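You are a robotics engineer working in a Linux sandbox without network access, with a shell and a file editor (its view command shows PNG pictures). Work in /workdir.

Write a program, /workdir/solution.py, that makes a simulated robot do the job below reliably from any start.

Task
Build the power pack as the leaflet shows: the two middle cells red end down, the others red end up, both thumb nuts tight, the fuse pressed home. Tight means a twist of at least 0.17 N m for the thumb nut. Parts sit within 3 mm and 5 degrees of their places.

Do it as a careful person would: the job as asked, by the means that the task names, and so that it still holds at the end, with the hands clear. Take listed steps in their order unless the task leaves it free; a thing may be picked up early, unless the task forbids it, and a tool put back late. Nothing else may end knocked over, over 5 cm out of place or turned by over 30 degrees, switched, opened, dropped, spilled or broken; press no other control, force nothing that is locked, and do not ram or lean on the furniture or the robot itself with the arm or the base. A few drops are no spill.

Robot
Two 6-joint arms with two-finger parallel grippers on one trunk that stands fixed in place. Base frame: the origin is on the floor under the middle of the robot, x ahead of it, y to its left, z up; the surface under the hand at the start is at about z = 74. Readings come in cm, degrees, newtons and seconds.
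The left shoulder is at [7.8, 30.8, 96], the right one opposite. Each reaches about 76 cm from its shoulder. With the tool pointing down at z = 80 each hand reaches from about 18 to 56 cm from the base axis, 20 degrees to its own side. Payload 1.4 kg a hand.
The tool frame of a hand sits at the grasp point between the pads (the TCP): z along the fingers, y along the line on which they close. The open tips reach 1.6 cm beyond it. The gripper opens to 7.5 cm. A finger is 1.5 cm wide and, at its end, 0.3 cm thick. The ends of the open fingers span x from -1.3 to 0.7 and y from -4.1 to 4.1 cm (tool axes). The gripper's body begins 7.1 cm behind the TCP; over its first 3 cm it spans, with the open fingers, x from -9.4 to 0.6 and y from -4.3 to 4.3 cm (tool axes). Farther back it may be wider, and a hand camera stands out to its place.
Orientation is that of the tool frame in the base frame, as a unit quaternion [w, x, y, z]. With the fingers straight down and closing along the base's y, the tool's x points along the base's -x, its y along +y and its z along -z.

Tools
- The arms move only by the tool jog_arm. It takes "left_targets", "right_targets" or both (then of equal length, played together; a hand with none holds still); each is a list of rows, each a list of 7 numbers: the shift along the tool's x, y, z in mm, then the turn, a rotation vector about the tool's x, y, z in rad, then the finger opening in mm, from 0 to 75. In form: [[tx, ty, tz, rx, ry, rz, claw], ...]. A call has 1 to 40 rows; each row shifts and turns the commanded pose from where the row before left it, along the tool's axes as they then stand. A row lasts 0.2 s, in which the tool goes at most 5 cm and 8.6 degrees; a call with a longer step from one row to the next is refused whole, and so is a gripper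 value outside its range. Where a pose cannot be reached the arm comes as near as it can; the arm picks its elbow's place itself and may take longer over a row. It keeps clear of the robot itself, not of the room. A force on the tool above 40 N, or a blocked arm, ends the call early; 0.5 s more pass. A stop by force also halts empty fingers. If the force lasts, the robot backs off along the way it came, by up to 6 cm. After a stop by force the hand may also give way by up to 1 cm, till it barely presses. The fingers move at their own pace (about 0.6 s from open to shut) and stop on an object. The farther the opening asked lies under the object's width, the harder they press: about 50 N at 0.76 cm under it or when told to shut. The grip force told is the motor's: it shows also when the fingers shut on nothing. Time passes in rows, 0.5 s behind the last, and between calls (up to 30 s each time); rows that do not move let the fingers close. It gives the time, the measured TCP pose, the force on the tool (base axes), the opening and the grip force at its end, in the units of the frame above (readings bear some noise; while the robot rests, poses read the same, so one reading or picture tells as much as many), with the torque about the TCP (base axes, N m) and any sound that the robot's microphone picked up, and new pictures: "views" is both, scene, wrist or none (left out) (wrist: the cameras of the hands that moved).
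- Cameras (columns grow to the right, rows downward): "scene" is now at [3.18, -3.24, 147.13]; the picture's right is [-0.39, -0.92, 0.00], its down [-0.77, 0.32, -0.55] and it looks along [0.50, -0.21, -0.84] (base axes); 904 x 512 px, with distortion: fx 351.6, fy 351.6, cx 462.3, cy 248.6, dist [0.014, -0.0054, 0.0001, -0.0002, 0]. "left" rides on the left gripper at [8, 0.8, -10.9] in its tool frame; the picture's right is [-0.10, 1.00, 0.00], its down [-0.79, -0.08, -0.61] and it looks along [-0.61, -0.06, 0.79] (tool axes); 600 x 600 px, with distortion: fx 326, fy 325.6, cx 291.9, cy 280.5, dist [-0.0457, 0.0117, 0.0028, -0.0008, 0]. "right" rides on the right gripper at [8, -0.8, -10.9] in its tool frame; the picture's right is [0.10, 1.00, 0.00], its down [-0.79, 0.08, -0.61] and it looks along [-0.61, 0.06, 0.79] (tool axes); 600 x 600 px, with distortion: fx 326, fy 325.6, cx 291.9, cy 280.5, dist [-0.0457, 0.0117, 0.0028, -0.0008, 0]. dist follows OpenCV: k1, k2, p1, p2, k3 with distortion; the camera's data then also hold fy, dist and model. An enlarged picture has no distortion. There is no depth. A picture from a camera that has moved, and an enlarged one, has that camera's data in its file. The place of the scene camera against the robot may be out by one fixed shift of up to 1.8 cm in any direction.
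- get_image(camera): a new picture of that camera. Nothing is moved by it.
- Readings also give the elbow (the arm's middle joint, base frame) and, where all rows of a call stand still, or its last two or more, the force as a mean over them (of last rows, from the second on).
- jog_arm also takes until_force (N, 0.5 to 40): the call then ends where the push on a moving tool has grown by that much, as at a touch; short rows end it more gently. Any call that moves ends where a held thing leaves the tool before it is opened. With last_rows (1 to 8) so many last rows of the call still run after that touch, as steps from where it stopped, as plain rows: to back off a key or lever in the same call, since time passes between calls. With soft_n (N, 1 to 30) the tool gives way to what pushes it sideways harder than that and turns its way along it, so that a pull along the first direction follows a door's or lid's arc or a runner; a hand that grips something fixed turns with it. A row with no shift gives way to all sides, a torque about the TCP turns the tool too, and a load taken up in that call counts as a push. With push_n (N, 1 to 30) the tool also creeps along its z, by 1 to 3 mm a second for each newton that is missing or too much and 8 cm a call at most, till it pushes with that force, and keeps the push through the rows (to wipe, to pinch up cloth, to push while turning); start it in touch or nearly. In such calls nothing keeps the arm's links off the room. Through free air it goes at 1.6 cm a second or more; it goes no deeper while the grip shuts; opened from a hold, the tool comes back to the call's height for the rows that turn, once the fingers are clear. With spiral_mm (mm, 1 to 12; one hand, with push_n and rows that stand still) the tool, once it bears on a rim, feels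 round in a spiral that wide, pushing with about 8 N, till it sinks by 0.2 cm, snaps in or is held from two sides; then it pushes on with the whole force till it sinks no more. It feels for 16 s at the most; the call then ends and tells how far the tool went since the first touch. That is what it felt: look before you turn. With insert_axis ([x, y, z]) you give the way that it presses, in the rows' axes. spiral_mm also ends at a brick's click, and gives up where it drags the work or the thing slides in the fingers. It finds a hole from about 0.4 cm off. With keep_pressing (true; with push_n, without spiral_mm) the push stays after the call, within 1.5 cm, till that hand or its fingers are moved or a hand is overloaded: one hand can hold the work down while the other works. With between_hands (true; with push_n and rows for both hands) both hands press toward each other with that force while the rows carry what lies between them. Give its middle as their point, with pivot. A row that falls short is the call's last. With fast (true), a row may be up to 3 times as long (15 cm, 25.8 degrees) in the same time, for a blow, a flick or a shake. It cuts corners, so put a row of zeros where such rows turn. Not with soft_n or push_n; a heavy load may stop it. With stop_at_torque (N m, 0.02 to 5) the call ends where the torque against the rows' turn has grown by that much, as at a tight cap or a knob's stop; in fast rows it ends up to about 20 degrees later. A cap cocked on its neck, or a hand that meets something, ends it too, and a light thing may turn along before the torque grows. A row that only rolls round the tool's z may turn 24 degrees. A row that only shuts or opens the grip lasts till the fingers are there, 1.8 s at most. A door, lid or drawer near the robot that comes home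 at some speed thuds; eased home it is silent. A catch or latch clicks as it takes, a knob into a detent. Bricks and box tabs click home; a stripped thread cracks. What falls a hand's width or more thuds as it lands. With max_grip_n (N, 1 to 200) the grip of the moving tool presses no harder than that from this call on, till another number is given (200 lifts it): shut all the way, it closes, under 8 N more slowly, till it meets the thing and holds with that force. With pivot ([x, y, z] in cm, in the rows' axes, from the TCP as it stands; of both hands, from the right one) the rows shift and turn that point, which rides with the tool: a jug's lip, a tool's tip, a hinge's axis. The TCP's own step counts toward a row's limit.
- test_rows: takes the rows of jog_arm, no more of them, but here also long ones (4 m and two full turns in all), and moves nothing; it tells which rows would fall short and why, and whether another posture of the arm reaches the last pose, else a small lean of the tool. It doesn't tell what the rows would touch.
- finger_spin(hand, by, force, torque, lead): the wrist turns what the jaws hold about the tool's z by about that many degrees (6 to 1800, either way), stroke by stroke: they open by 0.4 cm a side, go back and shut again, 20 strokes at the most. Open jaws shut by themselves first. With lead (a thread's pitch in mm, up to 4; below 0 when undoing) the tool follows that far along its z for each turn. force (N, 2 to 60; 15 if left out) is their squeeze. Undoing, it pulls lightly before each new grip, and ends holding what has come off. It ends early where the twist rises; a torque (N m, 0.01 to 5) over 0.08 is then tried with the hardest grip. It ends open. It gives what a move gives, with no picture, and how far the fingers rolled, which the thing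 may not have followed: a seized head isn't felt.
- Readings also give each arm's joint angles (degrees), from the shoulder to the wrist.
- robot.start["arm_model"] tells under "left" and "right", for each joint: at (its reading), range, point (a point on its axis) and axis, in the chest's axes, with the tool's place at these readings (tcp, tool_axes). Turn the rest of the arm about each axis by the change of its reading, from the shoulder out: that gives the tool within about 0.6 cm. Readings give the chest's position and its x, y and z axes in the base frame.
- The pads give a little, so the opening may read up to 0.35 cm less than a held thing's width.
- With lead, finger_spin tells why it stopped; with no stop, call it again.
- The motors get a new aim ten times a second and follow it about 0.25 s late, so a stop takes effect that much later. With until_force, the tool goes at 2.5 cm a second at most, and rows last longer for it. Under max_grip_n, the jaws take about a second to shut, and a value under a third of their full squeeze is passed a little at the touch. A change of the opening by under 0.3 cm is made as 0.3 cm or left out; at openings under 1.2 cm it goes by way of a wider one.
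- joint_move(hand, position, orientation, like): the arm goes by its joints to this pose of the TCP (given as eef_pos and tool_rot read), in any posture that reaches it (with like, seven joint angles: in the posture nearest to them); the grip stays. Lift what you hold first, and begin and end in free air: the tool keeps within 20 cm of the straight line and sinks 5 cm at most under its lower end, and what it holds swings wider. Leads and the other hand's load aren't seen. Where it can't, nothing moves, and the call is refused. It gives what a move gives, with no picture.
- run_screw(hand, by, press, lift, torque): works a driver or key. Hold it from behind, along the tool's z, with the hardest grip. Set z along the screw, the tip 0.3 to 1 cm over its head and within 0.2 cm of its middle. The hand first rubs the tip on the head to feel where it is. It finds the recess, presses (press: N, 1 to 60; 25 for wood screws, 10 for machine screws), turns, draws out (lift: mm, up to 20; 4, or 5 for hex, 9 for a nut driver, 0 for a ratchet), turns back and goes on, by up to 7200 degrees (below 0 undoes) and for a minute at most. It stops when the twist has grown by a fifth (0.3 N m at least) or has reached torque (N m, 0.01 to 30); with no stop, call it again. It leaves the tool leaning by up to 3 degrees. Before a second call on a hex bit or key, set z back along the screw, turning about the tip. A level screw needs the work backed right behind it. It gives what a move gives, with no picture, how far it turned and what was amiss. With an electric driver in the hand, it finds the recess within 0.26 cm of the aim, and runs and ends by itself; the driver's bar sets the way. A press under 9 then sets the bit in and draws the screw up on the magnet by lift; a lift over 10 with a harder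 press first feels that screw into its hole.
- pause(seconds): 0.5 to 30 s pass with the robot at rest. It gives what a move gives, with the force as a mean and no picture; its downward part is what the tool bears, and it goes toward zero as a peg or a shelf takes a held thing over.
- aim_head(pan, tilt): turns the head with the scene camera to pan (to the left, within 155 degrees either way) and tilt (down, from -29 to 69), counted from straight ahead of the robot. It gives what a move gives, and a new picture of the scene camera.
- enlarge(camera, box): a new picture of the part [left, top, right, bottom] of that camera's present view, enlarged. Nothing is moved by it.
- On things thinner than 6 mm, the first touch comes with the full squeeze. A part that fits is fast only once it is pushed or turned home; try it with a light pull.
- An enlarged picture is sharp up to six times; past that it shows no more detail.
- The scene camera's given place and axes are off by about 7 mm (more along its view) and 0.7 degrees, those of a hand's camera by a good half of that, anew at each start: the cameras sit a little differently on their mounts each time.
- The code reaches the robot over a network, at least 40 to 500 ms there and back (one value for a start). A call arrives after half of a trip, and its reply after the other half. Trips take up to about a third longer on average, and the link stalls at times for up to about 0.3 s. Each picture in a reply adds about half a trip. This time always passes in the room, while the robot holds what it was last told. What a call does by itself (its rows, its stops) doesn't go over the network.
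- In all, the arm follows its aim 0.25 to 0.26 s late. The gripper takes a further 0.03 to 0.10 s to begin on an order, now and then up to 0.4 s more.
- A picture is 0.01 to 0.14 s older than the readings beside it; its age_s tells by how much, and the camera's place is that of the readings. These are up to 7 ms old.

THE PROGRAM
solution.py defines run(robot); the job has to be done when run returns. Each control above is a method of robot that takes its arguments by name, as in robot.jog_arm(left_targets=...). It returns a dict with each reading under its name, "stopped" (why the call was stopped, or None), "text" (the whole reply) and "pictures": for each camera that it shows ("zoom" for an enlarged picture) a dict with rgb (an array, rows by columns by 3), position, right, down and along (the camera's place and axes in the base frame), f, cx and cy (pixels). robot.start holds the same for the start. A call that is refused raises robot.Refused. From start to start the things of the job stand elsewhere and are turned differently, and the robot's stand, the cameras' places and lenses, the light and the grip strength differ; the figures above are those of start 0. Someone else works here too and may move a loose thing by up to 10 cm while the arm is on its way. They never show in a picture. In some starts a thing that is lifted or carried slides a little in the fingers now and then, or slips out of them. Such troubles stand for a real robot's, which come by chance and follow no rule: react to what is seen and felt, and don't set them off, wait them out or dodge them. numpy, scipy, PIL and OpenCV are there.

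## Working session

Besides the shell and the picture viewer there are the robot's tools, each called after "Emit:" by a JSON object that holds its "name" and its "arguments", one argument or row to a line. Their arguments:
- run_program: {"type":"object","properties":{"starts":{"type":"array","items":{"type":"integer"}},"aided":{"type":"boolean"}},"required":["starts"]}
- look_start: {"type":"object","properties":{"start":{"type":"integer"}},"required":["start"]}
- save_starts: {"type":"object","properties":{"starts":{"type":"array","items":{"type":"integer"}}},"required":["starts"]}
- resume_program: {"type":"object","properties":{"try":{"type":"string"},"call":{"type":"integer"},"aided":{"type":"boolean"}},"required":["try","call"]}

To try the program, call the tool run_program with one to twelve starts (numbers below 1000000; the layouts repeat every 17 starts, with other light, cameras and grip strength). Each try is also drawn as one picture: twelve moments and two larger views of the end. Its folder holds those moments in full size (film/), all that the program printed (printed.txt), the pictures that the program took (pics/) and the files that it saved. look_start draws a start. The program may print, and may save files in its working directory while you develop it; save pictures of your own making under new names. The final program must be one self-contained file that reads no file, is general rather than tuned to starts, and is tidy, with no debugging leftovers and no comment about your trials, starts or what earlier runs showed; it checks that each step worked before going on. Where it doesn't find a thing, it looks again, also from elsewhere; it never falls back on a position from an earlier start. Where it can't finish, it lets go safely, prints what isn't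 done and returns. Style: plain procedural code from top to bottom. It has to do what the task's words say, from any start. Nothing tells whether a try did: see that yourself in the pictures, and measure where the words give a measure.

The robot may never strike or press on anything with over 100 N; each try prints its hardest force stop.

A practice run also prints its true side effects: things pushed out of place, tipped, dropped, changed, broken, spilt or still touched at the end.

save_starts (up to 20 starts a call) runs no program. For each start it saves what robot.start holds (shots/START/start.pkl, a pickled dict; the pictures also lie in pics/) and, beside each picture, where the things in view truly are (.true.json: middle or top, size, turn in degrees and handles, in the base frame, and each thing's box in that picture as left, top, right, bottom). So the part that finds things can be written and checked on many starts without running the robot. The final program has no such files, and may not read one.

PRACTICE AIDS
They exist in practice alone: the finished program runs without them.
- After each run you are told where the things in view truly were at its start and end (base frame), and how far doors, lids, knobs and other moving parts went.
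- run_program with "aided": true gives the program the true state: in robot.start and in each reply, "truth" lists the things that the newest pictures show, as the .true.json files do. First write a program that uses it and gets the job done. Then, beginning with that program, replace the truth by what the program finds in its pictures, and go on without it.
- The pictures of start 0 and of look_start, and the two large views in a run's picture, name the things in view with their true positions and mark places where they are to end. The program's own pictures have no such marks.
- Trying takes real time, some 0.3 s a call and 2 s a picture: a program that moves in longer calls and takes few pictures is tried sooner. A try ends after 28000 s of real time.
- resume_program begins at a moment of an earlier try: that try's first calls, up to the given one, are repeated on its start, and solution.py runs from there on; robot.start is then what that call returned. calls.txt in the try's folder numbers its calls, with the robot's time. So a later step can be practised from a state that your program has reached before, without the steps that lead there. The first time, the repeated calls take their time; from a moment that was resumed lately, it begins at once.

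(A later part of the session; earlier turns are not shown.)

```bash
cd /workdir/dev; cat src/g_scene.py
```

```text
# ----------------------------------------------------------------------------- the view from the head

BENCH = np.array([(x, y, TABLE) for x in (16, 45, 74) for y in (-58, 36)] + [(72, 0, TABLE + 30)])


def overview(robot):
    """One sharp picture of the bench, pieced together from enlargements of the head's view."""
    wide = robot.aim_head(pan=-8, tilt=52)["pictures"]["scene"]
    height, width = wide["rgb"].shape[:2]
    uv = project(wide, move_points(inv(camera_frame(wide)), BENCH))
    low, high = np.maximum(uv.min(0), 0), np.minimum(uv.max(0), (width, height))
    zoom, tile = 3, (high - low) / 2
    f, centre = zoom * wide["f"], zoom * (np.array([wide["cx"], wide["cy"]]) - low)
    size = tuple((zoom * (high - low)).astype(int).tolist())
    total, weight = np.zeros(size[::-1] + (3,), np.float32), np.full(size[::-1] + (1,), 1e-6, np.float32)
    for corner in itertools.product((0, 1), repeat=2):
        box = np.r_[low + tile * corner - 6, low + tile * corner + tile + 6].clip(0, (width, height) * 2)
        piece = robot.enlarge(camera="scene", box=box.astype(int).tolist())["pictures"]["zoom"]
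        k = f / piece["f"]
        M = np.array([(k, 0, centre[0] - k * piece["cx"]), (0, k, centre[1] - k * piece["cy"])])
        layers = cv2.warpAffine(np.dstack([piece["rgb"], np.ones(piece["rgb"].shape[:2])]).astype(np.float32), M, size)
        total, weight = total + layers[..., :3], weight + layers[..., 3:]
    return dict(wide, rgb=total / weight, f=f, cx=centre[0], cy=centre[1])


# ----------------------------------------------------------------------------- finding things
# A thing is a dict with its kind and its pose. For each kind: its shape, the turn about z after which it is the
# same again, and the ways it may lie on the table, each with the solid whose colour gives it away.

def lying(solid, R=None, height=0.0):
    return dict(solid=solid, pose=pose(R, (0, 0, height)))


KINDS = {
    "base": dict(shape=BASE, period=360, ways=[lying(BASE[2])]),
    "leaflet": dict(shape=LEAFLET, period=360, ways=[]),
    "rest": dict(shape=REST, period=360, ways=[lying(REST[0])]),
    "holder": dict(shape=HOLDER, period=180, ways=[lying(HOLDER[1])]),
    "frame": dict(shape=FRAME, period=180, ways=[lying(FRAME[1])]),
    "board": dict(shape=BOARD, period=360, ways=[lying(BOARD[0], rx(roll), 0.5) for roll in (0, -30, 30)]),
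    "wide cap": dict(shape=WIDE, period=180, ways=[lying(WIDE[0])]),
    "narrow cap": dict(shape=NARROW, period=180, ways=[lying(NARROW[0])]),
    "fuse": dict(shape=FUSE, period=180, ways=[lying(FUSE[0], rx(90), 0.45)]),
    "cell": dict(shape=CELL, period=0, ways=[lying(CELL[1], height=0.2), lying(CELL[0], ry(90), 0.92)]),
    "nut": dict(shape=NUT, period=0, ways=[lying(NUT[0]), lying(NUT[0], rx(35), 0.35), lying(NUT[0], rz(45) @ rx(35), 0.35)]),
}
COUNTS = {"board": 1, "rest": 1, "wide cap": 1, "narrow cap": 1, "cell": 6, "holder": 1, "frame": 1, "fuse": 1, "nut": 2}
FIXTURES = ["rest", "holder"]
PARTS = [kind for kind in COUNTS if kind not in FIXTURES]
SUPPORT = {"cell": "holder", "holder": "cell", "board": "rest", "rest": "board"}
MAP_CORNER, MAP_SIZE, MAP_SCALE = np.array([14.0, -64.0]), (272, 432), 4


def shape_of(thing):
    return KINDS[thing["kind"]]["shape"]


def middle_of(thing):
    corners = corners_of(shape_of(thing), thing["pose"])
    return (corners.min(0) + corners.max(0)) / 2


def plan_view(picture, height):
    """The picture as a map of the level plane at this height over the table."""
    x, y = np.meshgrid(*(np.arange(n) / MAP_SCALE + c for n, c in zip(MAP_SIZE, MAP_CORNER)))
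    uv = project(picture, move_points(inv(picture["frame"]), np.dstack([x, y, np.full(x.shape, TABLE + height)])))
    return sample(picture["image"], uv) * in_picture(picture, uv)[..., None]


def footprint(corners, mask=None):
    """Marks on a map the ground below these corners."""
    mask = np.zeros(MAP_SIZE[::-1], np.uint8) if mask is None else mask
    outline = cv2.convexHull(((corners[:, :2] - MAP_CORNER) * MAP_SCALE).round().astype(np.int32))
    return cv2.fillConvexPoly(mask, outline, 1)


def lightness(view):
    light = view.mean(2)
    return light / (np.median(light[light > 0]) if light.any() else 1.0)


def bare_ground(picture):
    """A map of where the picture shows an even grey, as of the bare table."""
    view = plan_view(picture, 0)
    light = cv2.GaussianBlur(lightness(view), (0, 0), 0.8)
    slope = np.hypot(*np.gradient(np.log(light + 0.1)))
    return ((likeness(view)[..., COLOURS.index("grey")] > 0.9) & (light > 0.6) & (slope < 0.035)).astype(np.uint8)


def largest_patch(mask):
    _, labels, stats, _ = cv2.connectedComponentsWithStats(cv2.morphologyEx(mask, cv2.MORPH_OPEN, np.ones((7, 7))))
    return (labels == 1 + stats[1:, cv2.CC_STAT_AREA].argmax()).astype(np.uint8)


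def table_top(picture):
    """A map of the ground behind the table's front edge."""
    patch = largest_patch(bare_ground(picture))
    return np.maximum.accumulate(np.broadcast_to(patch.max(0), patch.shape), axis=1)


def image_on_table(picture, thing):
    """The places on the table that lie behind a thing's corners, as the camera sees them."""
    eye = picture["frame"][:3, 3]
    rays = corners_of([s for s in shape_of(thing) if s["colour"] != "none"], thing["pose"]) - eye
    return eye + rays * (TABLE - eye[2]) / rays[:, 2:]


def colour_peaks(picture, way, ground, count):
    """The poses on this ground at which a patch of colour best fills the outline of a way's solid."""
    solid = way["solid"]
    corners, colour = move_points(way["pose"], solid["corners"]), solid["colour"]
    centre = corners.mean(0)
    view = plan_view(picture, (centre[2] + corners[:, 2].max()) / 2)
    amount, light = likeness(view)[..., COLOURS.index(colour)] * ground, lightness(view)
    known = np.ones_like(light)
    if colour == "black":
        amount *= np.clip((0.6 - light) / 0.1, 0, 1) * (light > 0)
    if colour == "white":
        known = (amount * (light > 0.45)).astype(np.float32)
        amount = np.log(light + 0.01) / 0.3

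    def mean_under(kernel):
        share = cv2.filter2D(known, -1, kernel / kernel.sum())
        return cv2.filter2D((amount * known).astype(np.float32), -1, kernel / kernel.sum()) / np.maximum(share, 0.01), share

    half, yaws, answers = int((solid["radius"] + 1.2) * MAP_SCALE), range(0, 180, 10), []
    for yaw in yaws:
        outline = (((corners - centre) @ rz(yaw).T)[:, :2] * MAP_SCALE + half).round().astype(np.int32)
        inside = cv2.fillConvexPoly(np.zeros((2 * half + 1,) * 2, np.float32), cv2.convexHull(outline), 1)
        around = cv2.dilate(inside, np.ones((9, 9)))
        for x, y, r in solid["holes"] if colour == "white" else ():
            cv2.circle(inside, (rz(yaw)[:2, :2] @ (x, y) * MAP_SCALE + half).round().astype(int).tolist(), int(r * MAP_SCALE), 0, -1)
        (within, seen), (beyond, seen_around) = mean_under(inside), mean_under(around - inside)
        answers.append((within - beyond) * seen * seen_around)
    best, turn = np.max(answers, 0), np.argmax(answers, 0)
    rows, columns = np.nonzero((best == cv2.dilate(best, np.ones((7, 7)))) & (best > 0.12) & (ground > 0))
    return [(np.r_[MAP_CORNER + np.array([columns[k], rows[k]]) / MAP_SCALE, TABLE], yaws[turn[rows[k], columns[k]]],
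             pose(p=-centre * (1, 1, 0)) @ way["pose"]) for k in np.argsort(-best[rows, columns])[:count]]


def in_sight(picture, T, radius, things):
    """The solids, in the camera's frame, that are seen in about the same direction as a ball at T."""
    view = inv(picture["frame"])
    centre = (view @ T)[:3, 3]
    solids = []
    for s in [s for thing in things for s in placed(shape_of(thing), view @ thing["pose"])]:
        middle = move_points(s["frame"], s["middle"])
        apart = np.linalg.norm(unit(middle) - unit(centre))
        if apart < s["radius"] / np.linalg.norm(middle) + radius / np.linalg.norm(centre):
            solids.append(s)
    return solids + placed(ROBOT_PLATE, view) + picture.get("own", [])


def fit(picture, shape, T, about, spread, others, reaches=(0.6, 0.25)):
    """Refines a pose in the robot's frame, which may be off by spread along and about the axes of the frame about."""
    local, expected = inv(about) @ T, inv(picture["frame"]) @ about
    A = expected
    for reach in reaches:
        A, score, count = refine(picture, placed(shape, local), A, expected, spread, others, reach)
    return rigid(picture["frame"] @ A @ local), score * min(1.0, count / 25)


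def track(picture, shape, T, turns, reach, things, spread, axes=np.eye(3), slack=0.25):
    """Finds a shape near pose T, shifted within the xy plane of the axes and turned about their z.

    Gives its pose and its score."""
    view, corners = inv(picture["frame"]), corners_of(shape, np.eye(4))
    middle = (corners.min(0) + corners.max(0)) / 2
    about = pose(axes, move_points(T, middle))
    others = in_sight(picture, about, np.linalg.norm(corners - middle, axis=1).max() + reach, things)
    starts = [view @ about @ pose(rz(turn)) @ inv(about) @ T for turn in turns]
    best = (T, 0.0)
    for _, A in search(picture, shape, starts, grid(reach, slack) @ (view[:3, :3] @ axes).T, others, slack, 4):
        A = picture["frame"] @ A
        found = fit(picture, shape, A, pose(axes, move_points(A, middle)), spread, others, (2.5 * slack, 0.25))
        best = max(best, found, key=lambda f: f[1])
        if best[1] > 0.85:
            break
    return best


def leeway(kind):
    """How far the height and tilt of a part on the table may differ from what is expected."""
    return {"board": (1, 1, 0.6, 8, 8, 8), "cell": (1, 1, 0.2, 0.7, 0.7, 8)}.get(kind, (1, 1, 0.1, 0.7, 0.7, 8))


def spot(picture, kind, things, table, count=1, spread=None, least=0.58):
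    """Looks on the table for up to count more things of a kind, apart from those known. Gives their poses."""
    taken = np.zeros(MAP_SIZE[::-1], np.uint8)
    for thing in things:
        if thing["kind"] != SUPPORT.get(kind) and thing["pose"][2, 3] < TABLE + 4:
            footprint(corners_of(shape_of(thing), thing["pose"]), taken)
    found = []
    for way in KINDS[kind]["ways"]:
        if sum(score > 0.8 for _, score in found) >= count:
            break
        turns = [turn + more for turn in (0, 90, 180, 270) for more in (-14, -7, 0, 7, 14)]
        if way["pose"][2, 2] ** 2 > 0.99:
            turns = [turn for turn in turns if turn < KINDS[kind]["period"] - 20] or [0]
        for place, yaw, T in colour_peaks(picture, way, table * (1 - taken), count + 5):
            if sum(score > 0.8 for _, score in found) >= count:
                break
            reach, slack = (4.5, 0.4) if way["solid"]["radius"] > 5 else (1.2, 0.25)
            found.append(track(picture, KINDS[kind]["shape"], pose(rz(yaw), place) @ T, turns, reach, things,
                               spread or leeway(kind), slack=slack))
            found.sort(key=lambda f: -f[1])
            places = [middle_of(dict(kind=kind, pose=T)) for T, _ in found]
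            found = [f for k, f in enumerate(found) if all(np.linalg.norm(places[k] - p) > 1.6 for p in places[:k])]
    return [T for T, score in found if score > least and is_vacant(kind, T, things)][:count]


def is_vacant(kind, T, things):
    """Whether no known thing fills the place where a thing of a kind is seen."""
    middle = middle_of(dict(kind=kind, pose=T))[None]
    return all(outside(body_at(thing["kind"], thing["pose"]), middle) > 0 for thing in things if thing["kind"] != SUPPORT.get(kind))


def level(T):
    """A pose that stands flat on the table below T."""
    return pose(rz(np.degrees(np.arctan2(T[1, 0], T[0, 0]))), (T[0, 3], T[1, 3], TABLE))


def chart_bench(bench, picture):
    """Finds the leaflet, the table top and all things on it, and notes where the table is bare."""
    things, table = bench["things"], table_top(picture)
    T, score = track(picture, LEAFLET, pose(p=things[0]["pose"][:3, 3] + (12, 0, 0)), range(-12, 13, 4), 22, things,
                     (2, 2, 0.1, 0.5, 0.5, 4), slack=0.7)
    if score > 0.5:
        things.append(dict(kind="leaflet", pose=T))
        table *= 1 - cv2.dilate(footprint(image_on_table(picture, things[-1])), np.ones((3, 3)))
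    bench["table"] = table
    find_missing(bench, picture, COUNTS)
    bare = bare_ground(picture)
    for thing in things:
        shade = np.r_[image_on_table(picture, thing), corners_of(shape_of(thing), thing["pose"])]
        bare |= cv2.dilate(footprint(shade), np.ones((17, 17))) * (thing["kind"] != "leaflet")
    bench["bare"] = largest_patch(cv2.medianBlur(bare, 7) * table)


def lack(bench, kind):
    """How many things of a kind are not known."""
    return COUNTS[kind] - sum(thing["kind"] == kind for thing in bench["things"])


def find_missing(bench, picture, kinds):
    """Looks in a picture for the things of these kinds that are not known yet, as they would lie on the table."""
    for kind in kinds:
        if lack(bench, kind):
            found = spot(picture, kind, bench["things"], bench["table"], lack(bench, kind))
            bench["things"] += [dict(kind=kind, pose=T) for T in found]


# ----------------------------------------------------------------------------- finding what has fallen
# A part that has slipped out of the fingers may lie in any attitude, and on top of other things.

def bright_solids(kind):
    shape = KINDS[kind]["shape"]
    return [s for s in shape if s["colour"] in HUES] or shape


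def sketch_of(picture, kind, things):
    """A coarse copy of a picture. For each pixel it has the likeness to the colours, the ray, the distance to the known things,
    and how odd it is: 1 where it shows a colour of a part though no known thing has that there, nil where one has, else below nil."""
    zoom, view = 5 * (picture["frame"][2, 3] - TABLE) / picture["f"], inv(picture["frame"])
    image = cv2.resize(picture["image"], None, fx=zoom, fy=zoom, interpolation=cv2.INTER_AREA)
    sketch = dict(frame=picture["frame"], looks=likeness(image), f=zoom * picture["f"],
                  cx=zoom * (picture["cx"] + 0.5) - 0.5, cy=zoom * (picture["cy"] + 0.5) - 0.5)
    sketch["rays"] = rays_of(sketch, np.indices(image.shape[:2]).transpose(1, 2, 0)[..., ::-1])
    solids = [dict(s, colour="print" if thing["kind"] == "leaflet" else s["colour"])
              for thing in things for s in placed(shape_of(thing), view @ thing["pose"])] + picture["own"]
    sketch["depth"], which = cast(solids, sketch["rays"])

    def expected(*colours):
        return np.array([s["colour"] in colours for s in solids] + ["table" in colours], np.uint8)[which].reshape(image.shape[:2])

    colours = {s["colour"] for s in bright_solids(kind)} - {"none"}
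    shown = sketch["looks"][..., [COLOURS.index(colour) for colour in colours]].max(-1) > 0.5
    if "white" in colours:
        ground = np.float32(shown * expected("table") * (lightness(image) > 0.6) + 1e-3)
        contrast = image.mean(2) * cv2.blur(ground, (45, 45)) / cv2.blur(ground * image.mean(2), (45, 45))
        shown &= contrast > np.where(cv2.erode(expected(*HUES, "black"), np.ones((3, 3))), 0.8, 1.09)
    sketch["odd"] = np.where(shown, 1 - cv2.dilate(expected(*colours, "print"), np.ones((3, 3))), -0.6).astype(np.float32)
    return dict(sketch, patches=cv2.connectedComponents((sketch["odd"] > 0).astype(np.uint8))[1].ravel())


def rays_of(picture, uv):
    return unit(np.c_[(np.reshape(uv, (-1, 2)) - (picture["cx"], picture["cy"])) / picture["f"], np.ones(np.size(uv) // 2)])


def on_ray(picture, uv, height):
    """The place at this height that a picture shows at a pixel."""
    eye, ray = picture["frame"][:3, 3], picture["frame"][:3, :3] @ rays_of(picture, uv)[0]
    return eye + ray * (height - eye[2]) / min(ray[2], -1e-3)


def odd_places(picture, kind, things, table):
    """Where the odd patches of a part's colours would lie if they were low over the table, the largest first."""
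    sketch = sketch_of(picture, kind, things)
    patches = cv2.morphologyEx((sketch["odd"] > 0).astype(np.uint8), cv2.MORPH_OPEN, np.ones((3, 3)))
    _, _, stats, centres = cv2.connectedComponentsWithStats(cv2.dilate(patches, np.ones((5, 5))))
    places = [on_ray(sketch, centres[k], TABLE + 2) for k in 1 + np.argsort(-stats[1:, cv2.CC_STAT_AREA])]
    return [p for p in places if on_map(table, p) and np.linalg.norm(p - picture["frame"][:3, 3]) < 50]


def attitudes(kind):
    """Rotations that cover all the ways in which a part can be turned."""
    period = KINDS[kind]["period"]
    apart = 22.5 if period else 11.25
    tilts = [rz(side) @ rx(tilt) @ rz(-side) for tilt in np.arange(0, 181, apart)
             for side in np.linspace(0, 360, max(round(360 * np.sin(np.radians(tilt)) / apart), 1), endpoint=False)]
    return [R @ rz(turn) for R in tilts for turn in range(0, period or 1, 15)]


def likely_poses(sketch, kind, place):
    """The poses of a part, in about the direction of a place, whose outlines best take in the odd colours."""
    view, corners = inv(sketch["frame"]), corners_of(bright_solids(kind), np.eye(4))
    middle, pixel = corners.mean(0), project(sketch, move_points(view, place))
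    reach = int(2.5 * np.ptp(corners, axis=0).max()) + 4
    odd = cv2.copyMakeBorder(sketch["odd"], *[100] * 4, cv2.BORDER_CONSTANT, value=-0.1)
    poses = []
    for clearance in (0, 1.2, 2.6, 5, 7.1, 8.4):
        options = []
        for R in attitudes(kind):
            height = TABLE + clearance - ((corners - middle) @ R[2]).min()
            T = pose(R, on_ray(sketch, pixel, height) - R @ middle)
            outline = cv2.convexHull(project(sketch, move_points(view @ T, corners)).round().astype(np.int32) + 100)
            left, top, width, depth = cv2.boundingRect(outline)
            window = odd[max(top - reach, 0):top + depth + reach, max(left - reach, 0):left + width + reach]
            if window.shape == (depth + 2 * reach, width + 2 * reach):
                inside = cv2.fillConvexPoly(np.zeros((depth, width), np.float32), outline - np.int32((left, top)), 1)
                _, best, _, at = cv2.minMaxLoc(cv2.matchTemplate(window, inside, cv2.TM_CCORR))
                options.append((best, pose(R, on_ray(sketch, pixel + np.subtract(at, reach), height) - R @ middle)))
        poses += [T for _, T in sorted(options, key=lambda option: -option[0])[:60]]
    return poses


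def agreement(sketch, kind, T):
    """How well a part at T, as far as the known things leave it in sight, accounts for the colours there; from 0 to 1."""
    own, odd = placed(KINDS[kind]["shape"], inv(sketch["frame"]) @ T), sketch["odd"].ravel()
    near, which = cast(own, sketch["rays"])
    seen = near < sketch["depth"] + 0.3
    colours = np.array([COLOURS.index(s["colour"]) for s in own])[which[seen]]
    match = sketch["looks"].reshape(len(odd), -1)[seen, colours] * np.interp(odd[seen], (-0.6, 0, 1), (0.5, 0.7, 1))
    match[colours == COLOURS.index("none")] = 0.5
    patch = np.isin(sketch["patches"], sketch["patches"][(which >= 0) & (odd > 0)])
    return match.sum() / max((seen | patch).sum(), 0.35 * (which >= 0).sum(), 1)


def climb(sketch, kind, T):
    """Shifts and turns a part from T, in ever smaller steps, for as long as it agrees better with a sketch."""
    best, middle = agreement(sketch, kind, T), pose(p=middle_of(dict(kind=kind, pose=np.eye(4))))
    for size in (1, 1, 0.6, 0.6, 0.3):
        for step in size * np.diag([0.5, 0.5, 0.5, 0.14, 0.14, 0.14]):
            for A in (nudge(T @ middle, way * step) @ inv(middle) for way in (1, -1)):
                best, T = max((best, T), (agreement(sketch, kind, A), A), key=lambda option: option[0])
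    return T


def seek(picture, kind, things, place, guesses=()):
    """Finds a part in about the direction of a place, however it lies, or near some guesses. Gives its pose and its score."""
    shape, sketch, starts, best = KINDS[kind]["shape"], sketch_of(picture, kind, things), [], (None, 0.0)
    others, around = in_sight(picture, pose(p=place), 10, things), [body_at(thing["kind"], thing["pose"]) for thing in things]
    for T in sorted(likely_poses(sketch, kind, place), key=lambda T: -agreement(sketch, kind, T)):
        if len(starts) < 14 and all((abs(difference(A, T)) > (1.5, 1.5, 1.5, 0.3, 0.3, 0.3)).any() for A in starts):
            starts.append(T)
    for T in list(guesses) + [climb(sketch, kind, T) for T in starts]:
        T, score = fit(picture, shape, T, pose(p=middle_of(dict(kind=kind, pose=T))), (1, 1, 1.5, 12, 12, 12), others, (0.8, 0.4, 0.2))
        body, score = body_at(kind, T), score * min(agreement(sketch, kind, T) + 0.35, 1)
        if score > best[1] and -1 < body["low"][2] - TABLE and min(body["low"][2] - TABLE, gap(body, around)) < 1 and is_vacant(
                kind, T, [thing for thing in things if thing["kind"] == kind]):
            best = (T, score)
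    return best
```

```bash
cd /workdir/dev; cat src/a_math.py src/b_vision.py src/c_models.py
```

```text
import contextlib
import functools
import itertools

import numpy as np
import cv2
from scipy.optimize import least_squares
from scipy.spatial import ConvexHull
from scipy.spatial.transform import Rotation

UP = np.array([0.0, 0.0, 1.0])
TABLE = 74.0


# ----------------------------------------------------------------------------- poses (cm, degrees)

def rot(v):
    return cv2.Rodrigues(np.array(v, float).reshape(3, 1))[0]


def rotvec(R):
    return Rotation.from_matrix(R).as_rotvec()


def rx(degrees):
    c, s = np.cos(np.radians(degrees)), np.sin(np.radians(degrees))
    return np.array([[1, 0, 0], [0, c, -s], [0, s, c]])


def ry(degrees):
    c, s = np.cos(np.radians(degrees)), np.sin(np.radians(degrees))
    return np.array([[c, 0, s], [0, 1, 0], [-s, 0, c]])


def rz(degrees):
    c, s = np.cos(np.radians(degrees)), np.sin(np.radians(degrees))
    return np.array([[c, -s, 0], [s, c, 0], [0, 0, 1]])


def pose(R=None, p=(0, 0, 0)):
    T = np.eye(4)
    if R is not None:
        T[:3, :3] = R
    T[:3, 3] = p
    return T


def inv(T):
    return pose(T[:3, :3].T, -T[:3, :3].T @ T[:3, 3])


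def rigid(T):
    """A pose freed of rounding errors."""
    return pose(rot(rotvec(T[:3, :3])), T[:3, 3])


def move_points(T, points):
    return np.asarray(points, float) @ T[:3, :3].T + T[:3, 3]


def lifted(T, height, up=UP):
    return pose(p=height * up) @ T


def unit(v):
    return v / np.maximum(np.linalg.norm(v, axis=-1, keepdims=True), 1e-9)


# ----------------------------------------------------------------------------- shapes

def outline_box(hx, hy, r=0.0, at=(0, 0)):
    """Corners of a rectangle with rounded corners, counter-clockwise."""
    points = []
    for k, (sx, sy) in enumerate(((1, 1), (-1, 1), (-1, -1), (1, -1))):
        for a in np.linspace(0, np.pi / 2, 5 if r else 1) + k * np.pi / 2:
            points.append((at[0] + sx * (hx - r) + r * np.cos(a), at[1] + sy * (hy - r) + r * np.sin(a)))
    return np.array(points)


def outline_disc(r, at=(0, 0), n=28, phase=0.0):
    a = phase + np.arange(n) * 2 * np.pi / n
    return np.c_[np.cos(a), np.sin(a)] * r * (1.004 if n > 12 else 1) + at


def prism(outline, z0, z1, colour, holes=(), bevel=0.0, step=0.2):
    """An upright convex solid with round through holes: its planes and sample points on its edges."""
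    side = np.roll(outline, -1, 0) - outline
    length = np.linalg.norm(side, axis=1)
    along = np.c_[side / length[:, None], np.zeros(len(side))]
    normal = np.c_[along[:, 1], -along[:, 0], along[:, 2]]
    planes = np.r_[np.c_[normal, (normal[:, :2] * outline).sum(1)], [(0, 0, 1, z1), (0, 0, -1, -z0)]]
    edges = []
    for k in range(len(outline)):
        n = max(1, round(length[k] / step))
        for t in (np.arange(n) + 0.5) / n:
            for z, cap in ((z0, -UP), (z1, UP)):
                point = np.r_[outline[k] + t * side[k], z] - bevel * (normal[k] + cap)
                edges.append(np.r_[point, along[k], normal[k], cap, bevel])
        n = round((z1 - z0) / step)
        for t in (np.arange(n) + 0.5) / max(n, 1):
            edges.append(np.r_[outline[k], z0 + t * (z1 - z0), UP, normal[k], normal[k - 1], 0])
    for x, y, r in holes:
        for a in np.arange(0, 2 * np.pi, 2 * np.pi / max(12, round(2 * np.pi * r / step))):
            out = np.array([np.cos(a), np.sin(a), 0])
            edges.append(np.r_[np.r_[x, y, z1] + r * out, np.cross(UP, out), UP, -UP - 1e-3 * out, 0])
    middle = np.r_[outline.mean(0), (z0 + z1) / 2]
    corners = np.r_[np.c_[outline, np.full(len(outline), z0)], np.c_[outline, np.full(len(outline), z1)]]
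    return dict(planes=planes, edges=np.array(edges), colour=colour, holes=holes, z=(z0, z1), frame=np.eye(4),
                corners=corners, middle=middle, radius=np.linalg.norm(corners - middle, axis=1).max())


def hull(corners, colour="none", step=0.6):
    """A convex solid by its corners. Without a colour it only hides things and takes up room."""
    corners = np.array(corners, float)
    mesh = ConvexHull(corners)
    edges = []
    for face, others in enumerate(mesh.neighbors):
        for k, other in enumerate(others):
            n1, n2 = mesh.equations[[face, other], :3]
            a, b = corners[sorted(np.delete(mesh.simplices[face], k))]
            n = round(np.linalg.norm(b - a) / step) if face < other and n1 @ n2 < 0.9999 else 0
            edges += [np.r_[a + (b - a) * (i + 0.5) / n, unit(b - a), n1, n2, 0] for i in range(n)]
    planes = np.unique(mesh.equations.round(6), axis=0) * (1, 1, 1, -1)
    middle = corners.mean(0)
    return dict(planes=planes, edges=np.reshape(edges, (-1, 13)), colour=colour, holes=(), frame=np.eye(4),
                corners=corners, middle=middle, radius=np.linalg.norm(corners - middle, axis=1).max())


def placed(shape, T):
    return [dict(s, frame=T @ s["frame"]) for s in shape]


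def cast(shape, rays):
    """For unit rays from the origin: the distance to the first solid that each meets, and its index."""
    near, which = np.full(len(rays), np.inf), np.full(len(rays), -1)
    for k, s in enumerate(shape):
        back = inv(s["frame"])
        eye, d = back[:3, 3], rays @ back[:3, :3].T
        to = s["middle"] - eye
        ids = np.flatnonzero(to @ to - (d @ to) ** 2 < s["radius"] ** 2)
        if not len(ids):
            continue
        d = d[ids]
        slope = d @ s["planes"][:, :3].T
        t = (s["planes"][:, 3] - s["planes"][:, :3] @ eye) / np.where(abs(slope) < 1e-9, 1e-9, slope)
        t_in, t_out = np.where(slope < 0, t, -np.inf).max(1), np.where(slope >= 0, t, np.inf).min(1)
        hit = (t_in < t_out) & (t_in > 0)
        for x, y, r in s["holes"]:
            a, b = (eye[:2] + d[:, :2] * u[:, None] - (x, y) for u in (t_in, t_out))
            inside = np.hypot(*a.T) < r
            hit &= ~(inside & (np.hypot(*b.T) < r))
            t_in = np.where(inside, t_out - 1e-3, t_in)
        hit &= t_in < near[ids]
        near[ids[hit]], which[ids[hit]] = t_in[hit], k
    return near, which


def contour(shape, T, others=()):
    """The visible outline of a shape at pose T in the camera's frame, among other solids in that frame.

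    Gives points and outward directions in the shape's frame, and the colour on either side."""
    own = placed(shape, T)
    points, outward, owner = [], [], []
    for k, s in enumerate(own):
        e, R = s["edges"], s["frame"][:3, :3]
        if not len(e) or s["colour"] == "none":
            continue
        p = move_points(s["frame"], e[:, :3])
        n1, n2 = e[:, 6:9] @ R.T, e[:, 9:12] @ R.T
        keep = (n1 * p).sum(1) * (n2 * p).sum(1) < 0
        out = unit(np.cross(e[keep, 3:6] @ R.T, p[keep]))
        out *= np.sign((out * (n1 + n2)[keep]).sum(1))[:, None]
        points.append(p[keep] + out * e[keep, 12:13])
        outward.append(out)
        owner.append(np.full(keep.sum(), k))
    p, out, owner = np.concatenate(points), np.concatenate(outward), np.concatenate(owner)
    scene = own + list(others)
    colours = np.array([COLOURS.index(s["colour"]) for s in scene] + [0])
    depth = np.linalg.norm(p, axis=1)
    _, inner = cast(scene, unit(p - 0.05 * out))
    beyond, outer = cast(scene, unit(p + 0.1 * out))
    keep = (inner == owner) & (beyond > depth - 0.3) & (p[:, 2] > 1)
    rim = outer == owner
    keep &= np.where(rim, colours[owner] != COLOURS.index("black"), colours[outer] != colours[owner])
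    return move_points(inv(T), p[keep]), out[keep] @ T[:3, :3], colours[owner][keep], colours[outer][keep]


# ----------------------------------------------------------------------------- pictures

COLOURS = ["none", "black", "white", "grey", "red", "orange", "brass", "green", "blue", "wood"]
HUES = {"red": (2, 15, 0.26), "orange": (33, 15, 0.2), "brass": (62, 24, 0.12), "green": (148, 35, 0.11),
        "blue": (-122, 35, 0.12), "wood": (46, 22, 0.08)}


def tint(rgb):
    """Red less green and green less blue, whatever the brightness."""
    return -np.diff(rgb, axis=-1) / (rgb.sum(-1, keepdims=True) + 20)


def likeness(rgb):
    """How much each pixel looks like each of COLOURS, from 0 to 1. Greys are told apart by contrast alone."""
    total, (u, v) = rgb.sum(-1) + 20, np.moveaxis(tint(rgb), -1, 0)
    strength, hue = np.hypot(u, v), np.degrees(np.arctan2(v, u))
    plain = np.clip((0.2 - strength) / 0.1, 0, 1)
    maps = [np.ones_like(total), np.clip((330 - total) / 120, 0, 1) * np.maximum(plain, total < 90), plain, plain]
    for name in COLOURS[4:]:
        middle, width, full = HUES[name]
        off = abs((hue - middle + 180) % 360 - 180)
        maps.append(np.clip(2 - off / width * 1.3, 0, 1) * np.clip(1.5 * strength / full - 0.5, 0, 1))
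    brass = COLOURS.index("brass")
    maps[brass] = np.maximum(maps[brass], np.clip((rgb[..., :2].min(-1) - 215) / 25, 0, 1))
    return np.stack(maps, -1).astype(np.float32)


def project(picture, p):
    return p[..., :2] / np.maximum(p[..., 2:], 0.1) * picture["f"] + (picture["cx"], picture["cy"])


def sample(image, uv):
    """Bilinear samples of an image at an array of pixel places of shape (rows, columns, 2)."""
    return cv2.remap(image, uv.astype(np.float32), None, cv2.INTER_LINEAR, borderMode=cv2.BORDER_REPLICATE)


def step_match(inside, outside, colour, behind):
    """How well pairs of colours across an edge agree with the expected ones, from 0 to 1."""
    a, b = likeness(inside), likeness(outside)
    pick = lambda maps, c: np.take_along_axis(maps, np.broadcast_to(c[..., None], maps.shape[:-1] + (1,)), -1)[..., 0]
    brighter = np.log((inside.sum(-1) + 20) / (outside.sum(-1) + 20))
    change = np.linalg.norm(inside - outside, axis=-1) / (inside.sum(-1) + outside.sum(-1) + 40)
    hue_step = np.maximum(1.3 * (1 - pick(b, colour)), np.linalg.norm(tint(inside) - tint(outside), axis=-1) / 0.07 - 0.6)
    contrast = np.select([colour == 1, colour == 2, (colour == 3) | (colour == behind)],
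                         [-brighter / 0.45, brighter / 0.18, change / 0.06], hue_step)
    contrast = np.where((colour <= 3) & (behind > 3), np.maximum(contrast, pick(b, behind) - pick(a, behind)), contrast)
    return pick(a, colour) * np.clip(contrast, 0, 1) * np.where(behind > 3, 0.4 + 0.6 * pick(b, behind), 1)


def edge_candidates(picture, uv, normal, colour, behind, reach):
    """Along each normal: the offsets in pixels of the three steps that fit best, and their merits."""
    gap = picture["gap"]
    s = np.arange(-reach - gap - 1, reach + gap + 2)
    profile = sample(picture["image"], uv[:, None] + s[None, :, None] * normal[:, None])
    slope = np.linalg.norm(profile[:, 2:] - profile[:, :-2], axis=-1)[:, gap - 1:len(s) - gap - 1]
    before, here, after = slope[:, :-2], slope[:, 1:-1], slope[:, 2:]
    inside, outside = profile[:, 1:-2 * gap - 1], profile[:, 2 * gap + 1:-1]
    merit = step_match(inside, outside, colour[:, None], behind[:, None])
    merit *= (here >= before) & (here > after)
    merit *= np.clip(here / (0.25 * np.linalg.norm(inside - outside, axis=-1) + 4), 0, 1) ** 2
    offset = s[gap + 1:-gap - 1] + 0.5 * (after - before) / np.maximum(2 * here - before - after, 1e-3)
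    best = np.argsort(-merit, 1)[:, :3]
    return np.take_along_axis(offset, best, 1), np.take_along_axis(merit, best, 1)


def in_picture(picture, uv, margin=3):
    h, w = picture["image"].shape[:2]
    return (uv[..., 0] > margin) & (uv[..., 1] > margin) & (uv[..., 0] < w - margin) & (uv[..., 1] < h - margin)


def nudge(T, d):
    return T @ pose(rot(d[3:]), d[:3])


def difference(A, B):
    """The nudge that takes A to B."""
    D = inv(A) @ B
    return np.r_[D[:3, 3], rotvec(D[:3, :3])]


def refine(picture, shape, T, prior, spread, others=(), reach=0.5):
    """Fits a shape's pose in the camera's frame to the edges in a picture.

    The pose is expected at prior, give or take spread (cm and degrees, in the shape's own axes).
    Gives the pose, the share of the outline that was found, and the number of outline points."""
    stiffness = np.diag(1 / np.r_[spread[:3], np.radians(spread[3:])] ** 2)
    scale = picture["f"] / np.linalg.norm(T[:3, 3])
    fine = max(0.8, 0.025 * scale)
    for span in (max(reach * scale, 4), max(0.4 * reach * scale, 4), 3 * fine + 1):
        points, out, colour, behind = contour(shape, T, others)
        p = move_points(T, points)
        uv = project(picture, p)
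        keep = in_picture(picture, uv)
        if keep.sum() < 12:
            return T, 0.0, int(keep.sum())
        points, uv = points[keep], uv[keep]
        normal = unit(project(picture, p[keep] + 0.01 * out[keep] @ T[:3, :3].T) - uv)
        offset, merit = edge_candidates(picture, uv, normal, colour[keep], behind[keep], int(np.ceil(span)))
        for sigma in np.geomspace(max(span / 2, fine), max(span / 6, fine), 6):
            p = move_points(T, points)
            miss = offset - ((project(picture, p) - uv) * normal).sum(1)[:, None]
            weight = merit * np.exp(-0.5 * (miss / sigma) ** 2)
            found = weight.max(1)
            weight /= weight.sum(1, keepdims=True) + 0.15
            g = picture["f"] / p[:, 2:] * np.c_[normal, -(normal * p[:, :2]).sum(1) / p[:, 2]] @ T[:3, :3]
            J = np.c_[g, np.cross(points, g)]
            trust = 0.5 / sigma ** 2
            H = trust * J.T @ (J * weight.sum(1)[:, None]) + stiffness
            T = nudge(T, np.linalg.solve(H, trust * J.T @ (weight * miss).sum(1) + stiffness @ difference(T, prior)))
    return T, float(np.minimum(found / 0.5, 1).mean()), len(points)


def search(picture, shape, starts, shifts, others=(), slack=0.2, keep=3):
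    """Slides a shape's outline over a picture. starts are poses and shifts are vectors, in the camera's frame.

    Gives the best few poses that differ from each other, each with its score."""
    blur = 0.35 * slack * picture["f"] / np.linalg.norm(starts[0][:3, 3])
    image = cv2.GaussianBlur(picture["image"], (0, 0), max(blur, 0.5))
    results = []
    for T in starts:
        points, out, colour, behind = contour(shape, T, [s for s in others if s["colour"] != "none"])
        if len(points) < 12:
            continue
        ids = np.linspace(0, len(points) - 1, min(len(points), 110)).astype(int)
        p, out = move_points(T, points[ids]), out[ids] @ T[:3, :3].T
        inner, outer = (project(picture, shifts[:, None] + p + side * slack * out) for side in (-1, 1))
        match = step_match(sample(image, inner), sample(image, outer), colour[ids][None], behind[ids][None])
        seen = in_picture(picture, inner)
        if "covered" in picture:
            seen &= sample(picture["covered"], inner) < 0.5
        score = (match * seen).sum(1) / np.maximum(seen.sum(1), 0.6 * len(ids))
        results += [(float(score[k]), pose(p=shifts[k]) @ T) for k in np.argsort(-score)[:keep * 4]]
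    best = []
    for score, T in sorted(results, key=lambda r: -r[0]):
        apart = [difference(T, B) for _, B in best]
        if len(best) < keep and all(np.linalg.norm(d[:3]) > 4 * slack or np.linalg.norm(d[3:]) > 0.3 for d in apart):
            best.append((score, T))
    return best


def camera_frame(picture):
    return rigid(pose(np.array([picture["right"], picture["down"], picture["along"]]).T, picture["position"]))


def prepare(picture):
    """Readies a picture without distortion for fitting."""
    rgb = picture["rgb"].astype(np.float32)
    small = rgb[::6, ::6].reshape(-1, 3)
    grey = small[(np.ptp(small, axis=1) < 0.25 * small.max(1)) & (small.min(1) > 60) & (small.max(1) < 235)]
    cast_of = np.median(grey / grey.mean(1, keepdims=True), 0) if len(grey) > 200 else np.ones(3)
    return dict(image=cv2.GaussianBlur(rgb / cast_of.astype(np.float32), (0, 0), 0.8), gap=3,
                frame=camera_frame(picture), f=picture["f"], cx=picture["cx"], cy=picture["cy"])


# ----------------------------------------------------------------------------- the parts
# Each part's frame sits in the middle of its underside, with z up and x along the pack.

COLUMN, ROW, POST = 2.7, 1.7, 5.61
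SOCKETS = [(i * COLUMN, j * ROW) for i in (0, -1, 1) for j in (1, -1)]
POSTS = [(-POST, 0), (POST, 0)]


def decal(outline, z, colour, step=0.2):
    return prism(outline, z, z + 0.01, colour, step=step)


def white_plate(outline, height, holes):
    """Only the top of a white plate stands out from the table; its sides are in shade."""
    return [prism(outline, 0, height - 0.02, "none", holes), prism(outline, height - 0.02, height, "white", holes)]


BASE = [prism(outline_box(8.13, 4.42), 0, 1.1, "none"), decal(outline_box(8.115, 4.405), 1.11, "white", 0.3),
        prism(outline_box(4.29, 3.08, 0.37), 1.12, 2.6, "black", [(x, y, 1.0) for x, y in SOCKETS]),
        prism(outline_box(0.77, 1.27, 0.15, (7.41, 0)), 1.12, 2.31, "brass", bevel=0.12)]
BASE += [decal(outline_disc(0.62, at), 1.2, "white") for at in SOCKETS]
BASE += [prism(outline_disc(0.647, at, 6, np.pi / 6), 1.12, 6.25, "brass") for at in POSTS]
BASE += [prism(outline_disc(0.3, at, 16), 6.25, 9.87, "grey", bevel=0.08) for at in POSTS]
BASE += [decal(outline_box(*arm, at=(x, -3.8)), 1.12, "red") for x in (-COLUMN, COLUMN)
         for arm in ((0.415, 0.108), (0.108, 0.415))]
CELL = [prism(outline_disc(0.92), 0, 5.25, "green", bevel=0.05),
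        prism(outline_disc(0.92), 5.25, 6.5, "red", bevel=0.05),
        decal(outline_disc(0.415), 6.5, "grey"), decal(outline_disc(0.73), -0.01, "grey")]
FRAME = white_plate(outline_box(6.61, 2.985, 0.42), 0.8, [(*at, 0.965) for at in SOCKETS] + [(*at, 0.345) for at in POSTS])
WIDE = [prism(outline_box(2.6, 2.95, 0.5), 0, 1.2, "blue", bevel=0.03), decal(outline_box(2.01, 2.26), 1.2, "orange")]
NARROW = [prism(outline_box(1.25, 2.95, 0.5), 0, 1.2, "red", bevel=0.03), decal(outline_box(0.66, 2.26), 1.2, "orange")]
BOARD = [prism(outline_box(6.59, 2.485), 1.3, 1.6, "green", [(x, y, 0.378) for x, y in POSTS]),
         prism(outline_box(1.69, 0.585), 1.6, 2.87, "black"),
         prism(outline_box(1.085, 0.435, at=(-2.51, -1.85)), 1.6, 2.39, "white")]
BOARD += [prism(outline_box(0.4, 0.45, at=(x, 1.66)), 1.6, 1.82, "black") for x in (-0.6, 0.6, 1.8, 3.0)]
BOARD += [prism(outline_disc(0.6, at, 8), 0, 1.3, "none", [(*at, 0.378)]) for at in POSTS]
NUT = [prism(outline_disc(1.205), 0.43, 1.39, "brass", [(0, 0, 0.34)], step=0.15),
       prism(outline_disc(0.6, n=8), 0, 0.43, "none")]
FUSE = [prism(outline_box(1.44, 0.45, 0.1), 1.19, 3.3, "orange", bevel=0.08, step=0.15)]
FUSE += [prism(outline_box(0.41, 0.03, at=(x, 0)), 0, 1.19, "grey", step=0.15) for x in (-0.83, 0.83)]
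HOLDER = white_plate(outline_box(6.6, 4.6, 0.5), 1.6, [(x, y, 1.0) for x in (-4.6, 0, 4.6) for y in (-2.7, 2.7)])
REST = [prism(outline_box(8.75, 3.5), 0, 0.5, "wood", step=0.4),
        prism(outline_box(0.48, 3.2, at=(-6.6, 0)), 0.5, 1.6, "wood", step=0.4),
        prism(outline_box(0.48, 3.2, at=(1.4, 0)), 0.5, 1.6, "wood", step=0.4),
        prism(outline_box(0.9, 1.8, at=(6.85, 0)), 0.5, 2.1, "wood", step=0.4)]
LEAFLET = placed([prism(outline_box(15.1, 21.1, at=(15.1, 0)), -0.1, 0, "white", step=0.8)], pose(ry(-60)))
LEAFLET += [hull([(x, y, z) for x, z in ((0.4, 0), (15.5, 26), (24, 26), (24, 0)) for y in (-21, 21)], step=1.5)]


# ----------------------------------------------------------------------------- the hand

TIP = 1.5
FINGER = [(TIP, -0.45, 0.65, 0.27), (-1.2, -2.7, 0.68, 0.72), (-4.2, -5.3, 0.7, 2.1), (-7.1, -8.8, 0.7, 2.1)]


def block(xs, ys, zs):
    return hull([(x, y, z) for x in xs for y in ys for z in zs])


def fingers(opening, pad=0.0):
    """The fingers in the tool's frame, grown by pad."""
    return [hull([(x, side * (opening / 2 + y), z + pad * (z > 0)) for z, x0, x1, thick in levels
                  for x in (x0 - pad, x1 + pad) for y in (-pad, thick + pad)])
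            for side in (-1, 1) for levels in zip(FINGER, FINGER[1:])]


def fingertips():
    """The faces that make the outline of the wide open fingers, as the hand's camera sees it."""
    solids = []
    for side in (-1, 1):
        inner = ((0.65, 1.4), (-0.41, 1.4), (-1.61, 0.1), (-4.23, -3.9), (0.65, -3.9))
        solids.append(hull([(x, side * y, z) for x, z in inner for y in (3.765, 3.785)], "black", 0.08))
        for edge in (((1.4, 0.25), (-0.94, 0.67), (-3.9, 0.67)), ((0.06, 0.1), (-3.9, 1.88))):
            solids.append(hull([(x, side * (3.765 + y), z) for z, thick in edge for y in (0.01, thick)
                                for x in (0.62, 0.64)], "black", 0.08))
    return [dict(s, edges=s["edges"][s["edges"][:, 2] > -2.9]) for s in solids]


PALM = [block((-9.8, 1.2), (-5.2, 5.2), (-6.2, -10.2))]
WRIST = [block((6.3, 10), (-2.7, 2.7), (-9.2, -13.4)), block((-1, 8), (-1.5, 1.5), (-10, -14)),
         block((-8.4, -0.4), (-4, 4), (-10, -17)), block((-9.9, 1.1), (-5.5, 5.5), (-14, -28))]
ROBOT_PLATE = [block((-10, 17), (-48, 48), (81.5, 86.5))]
```

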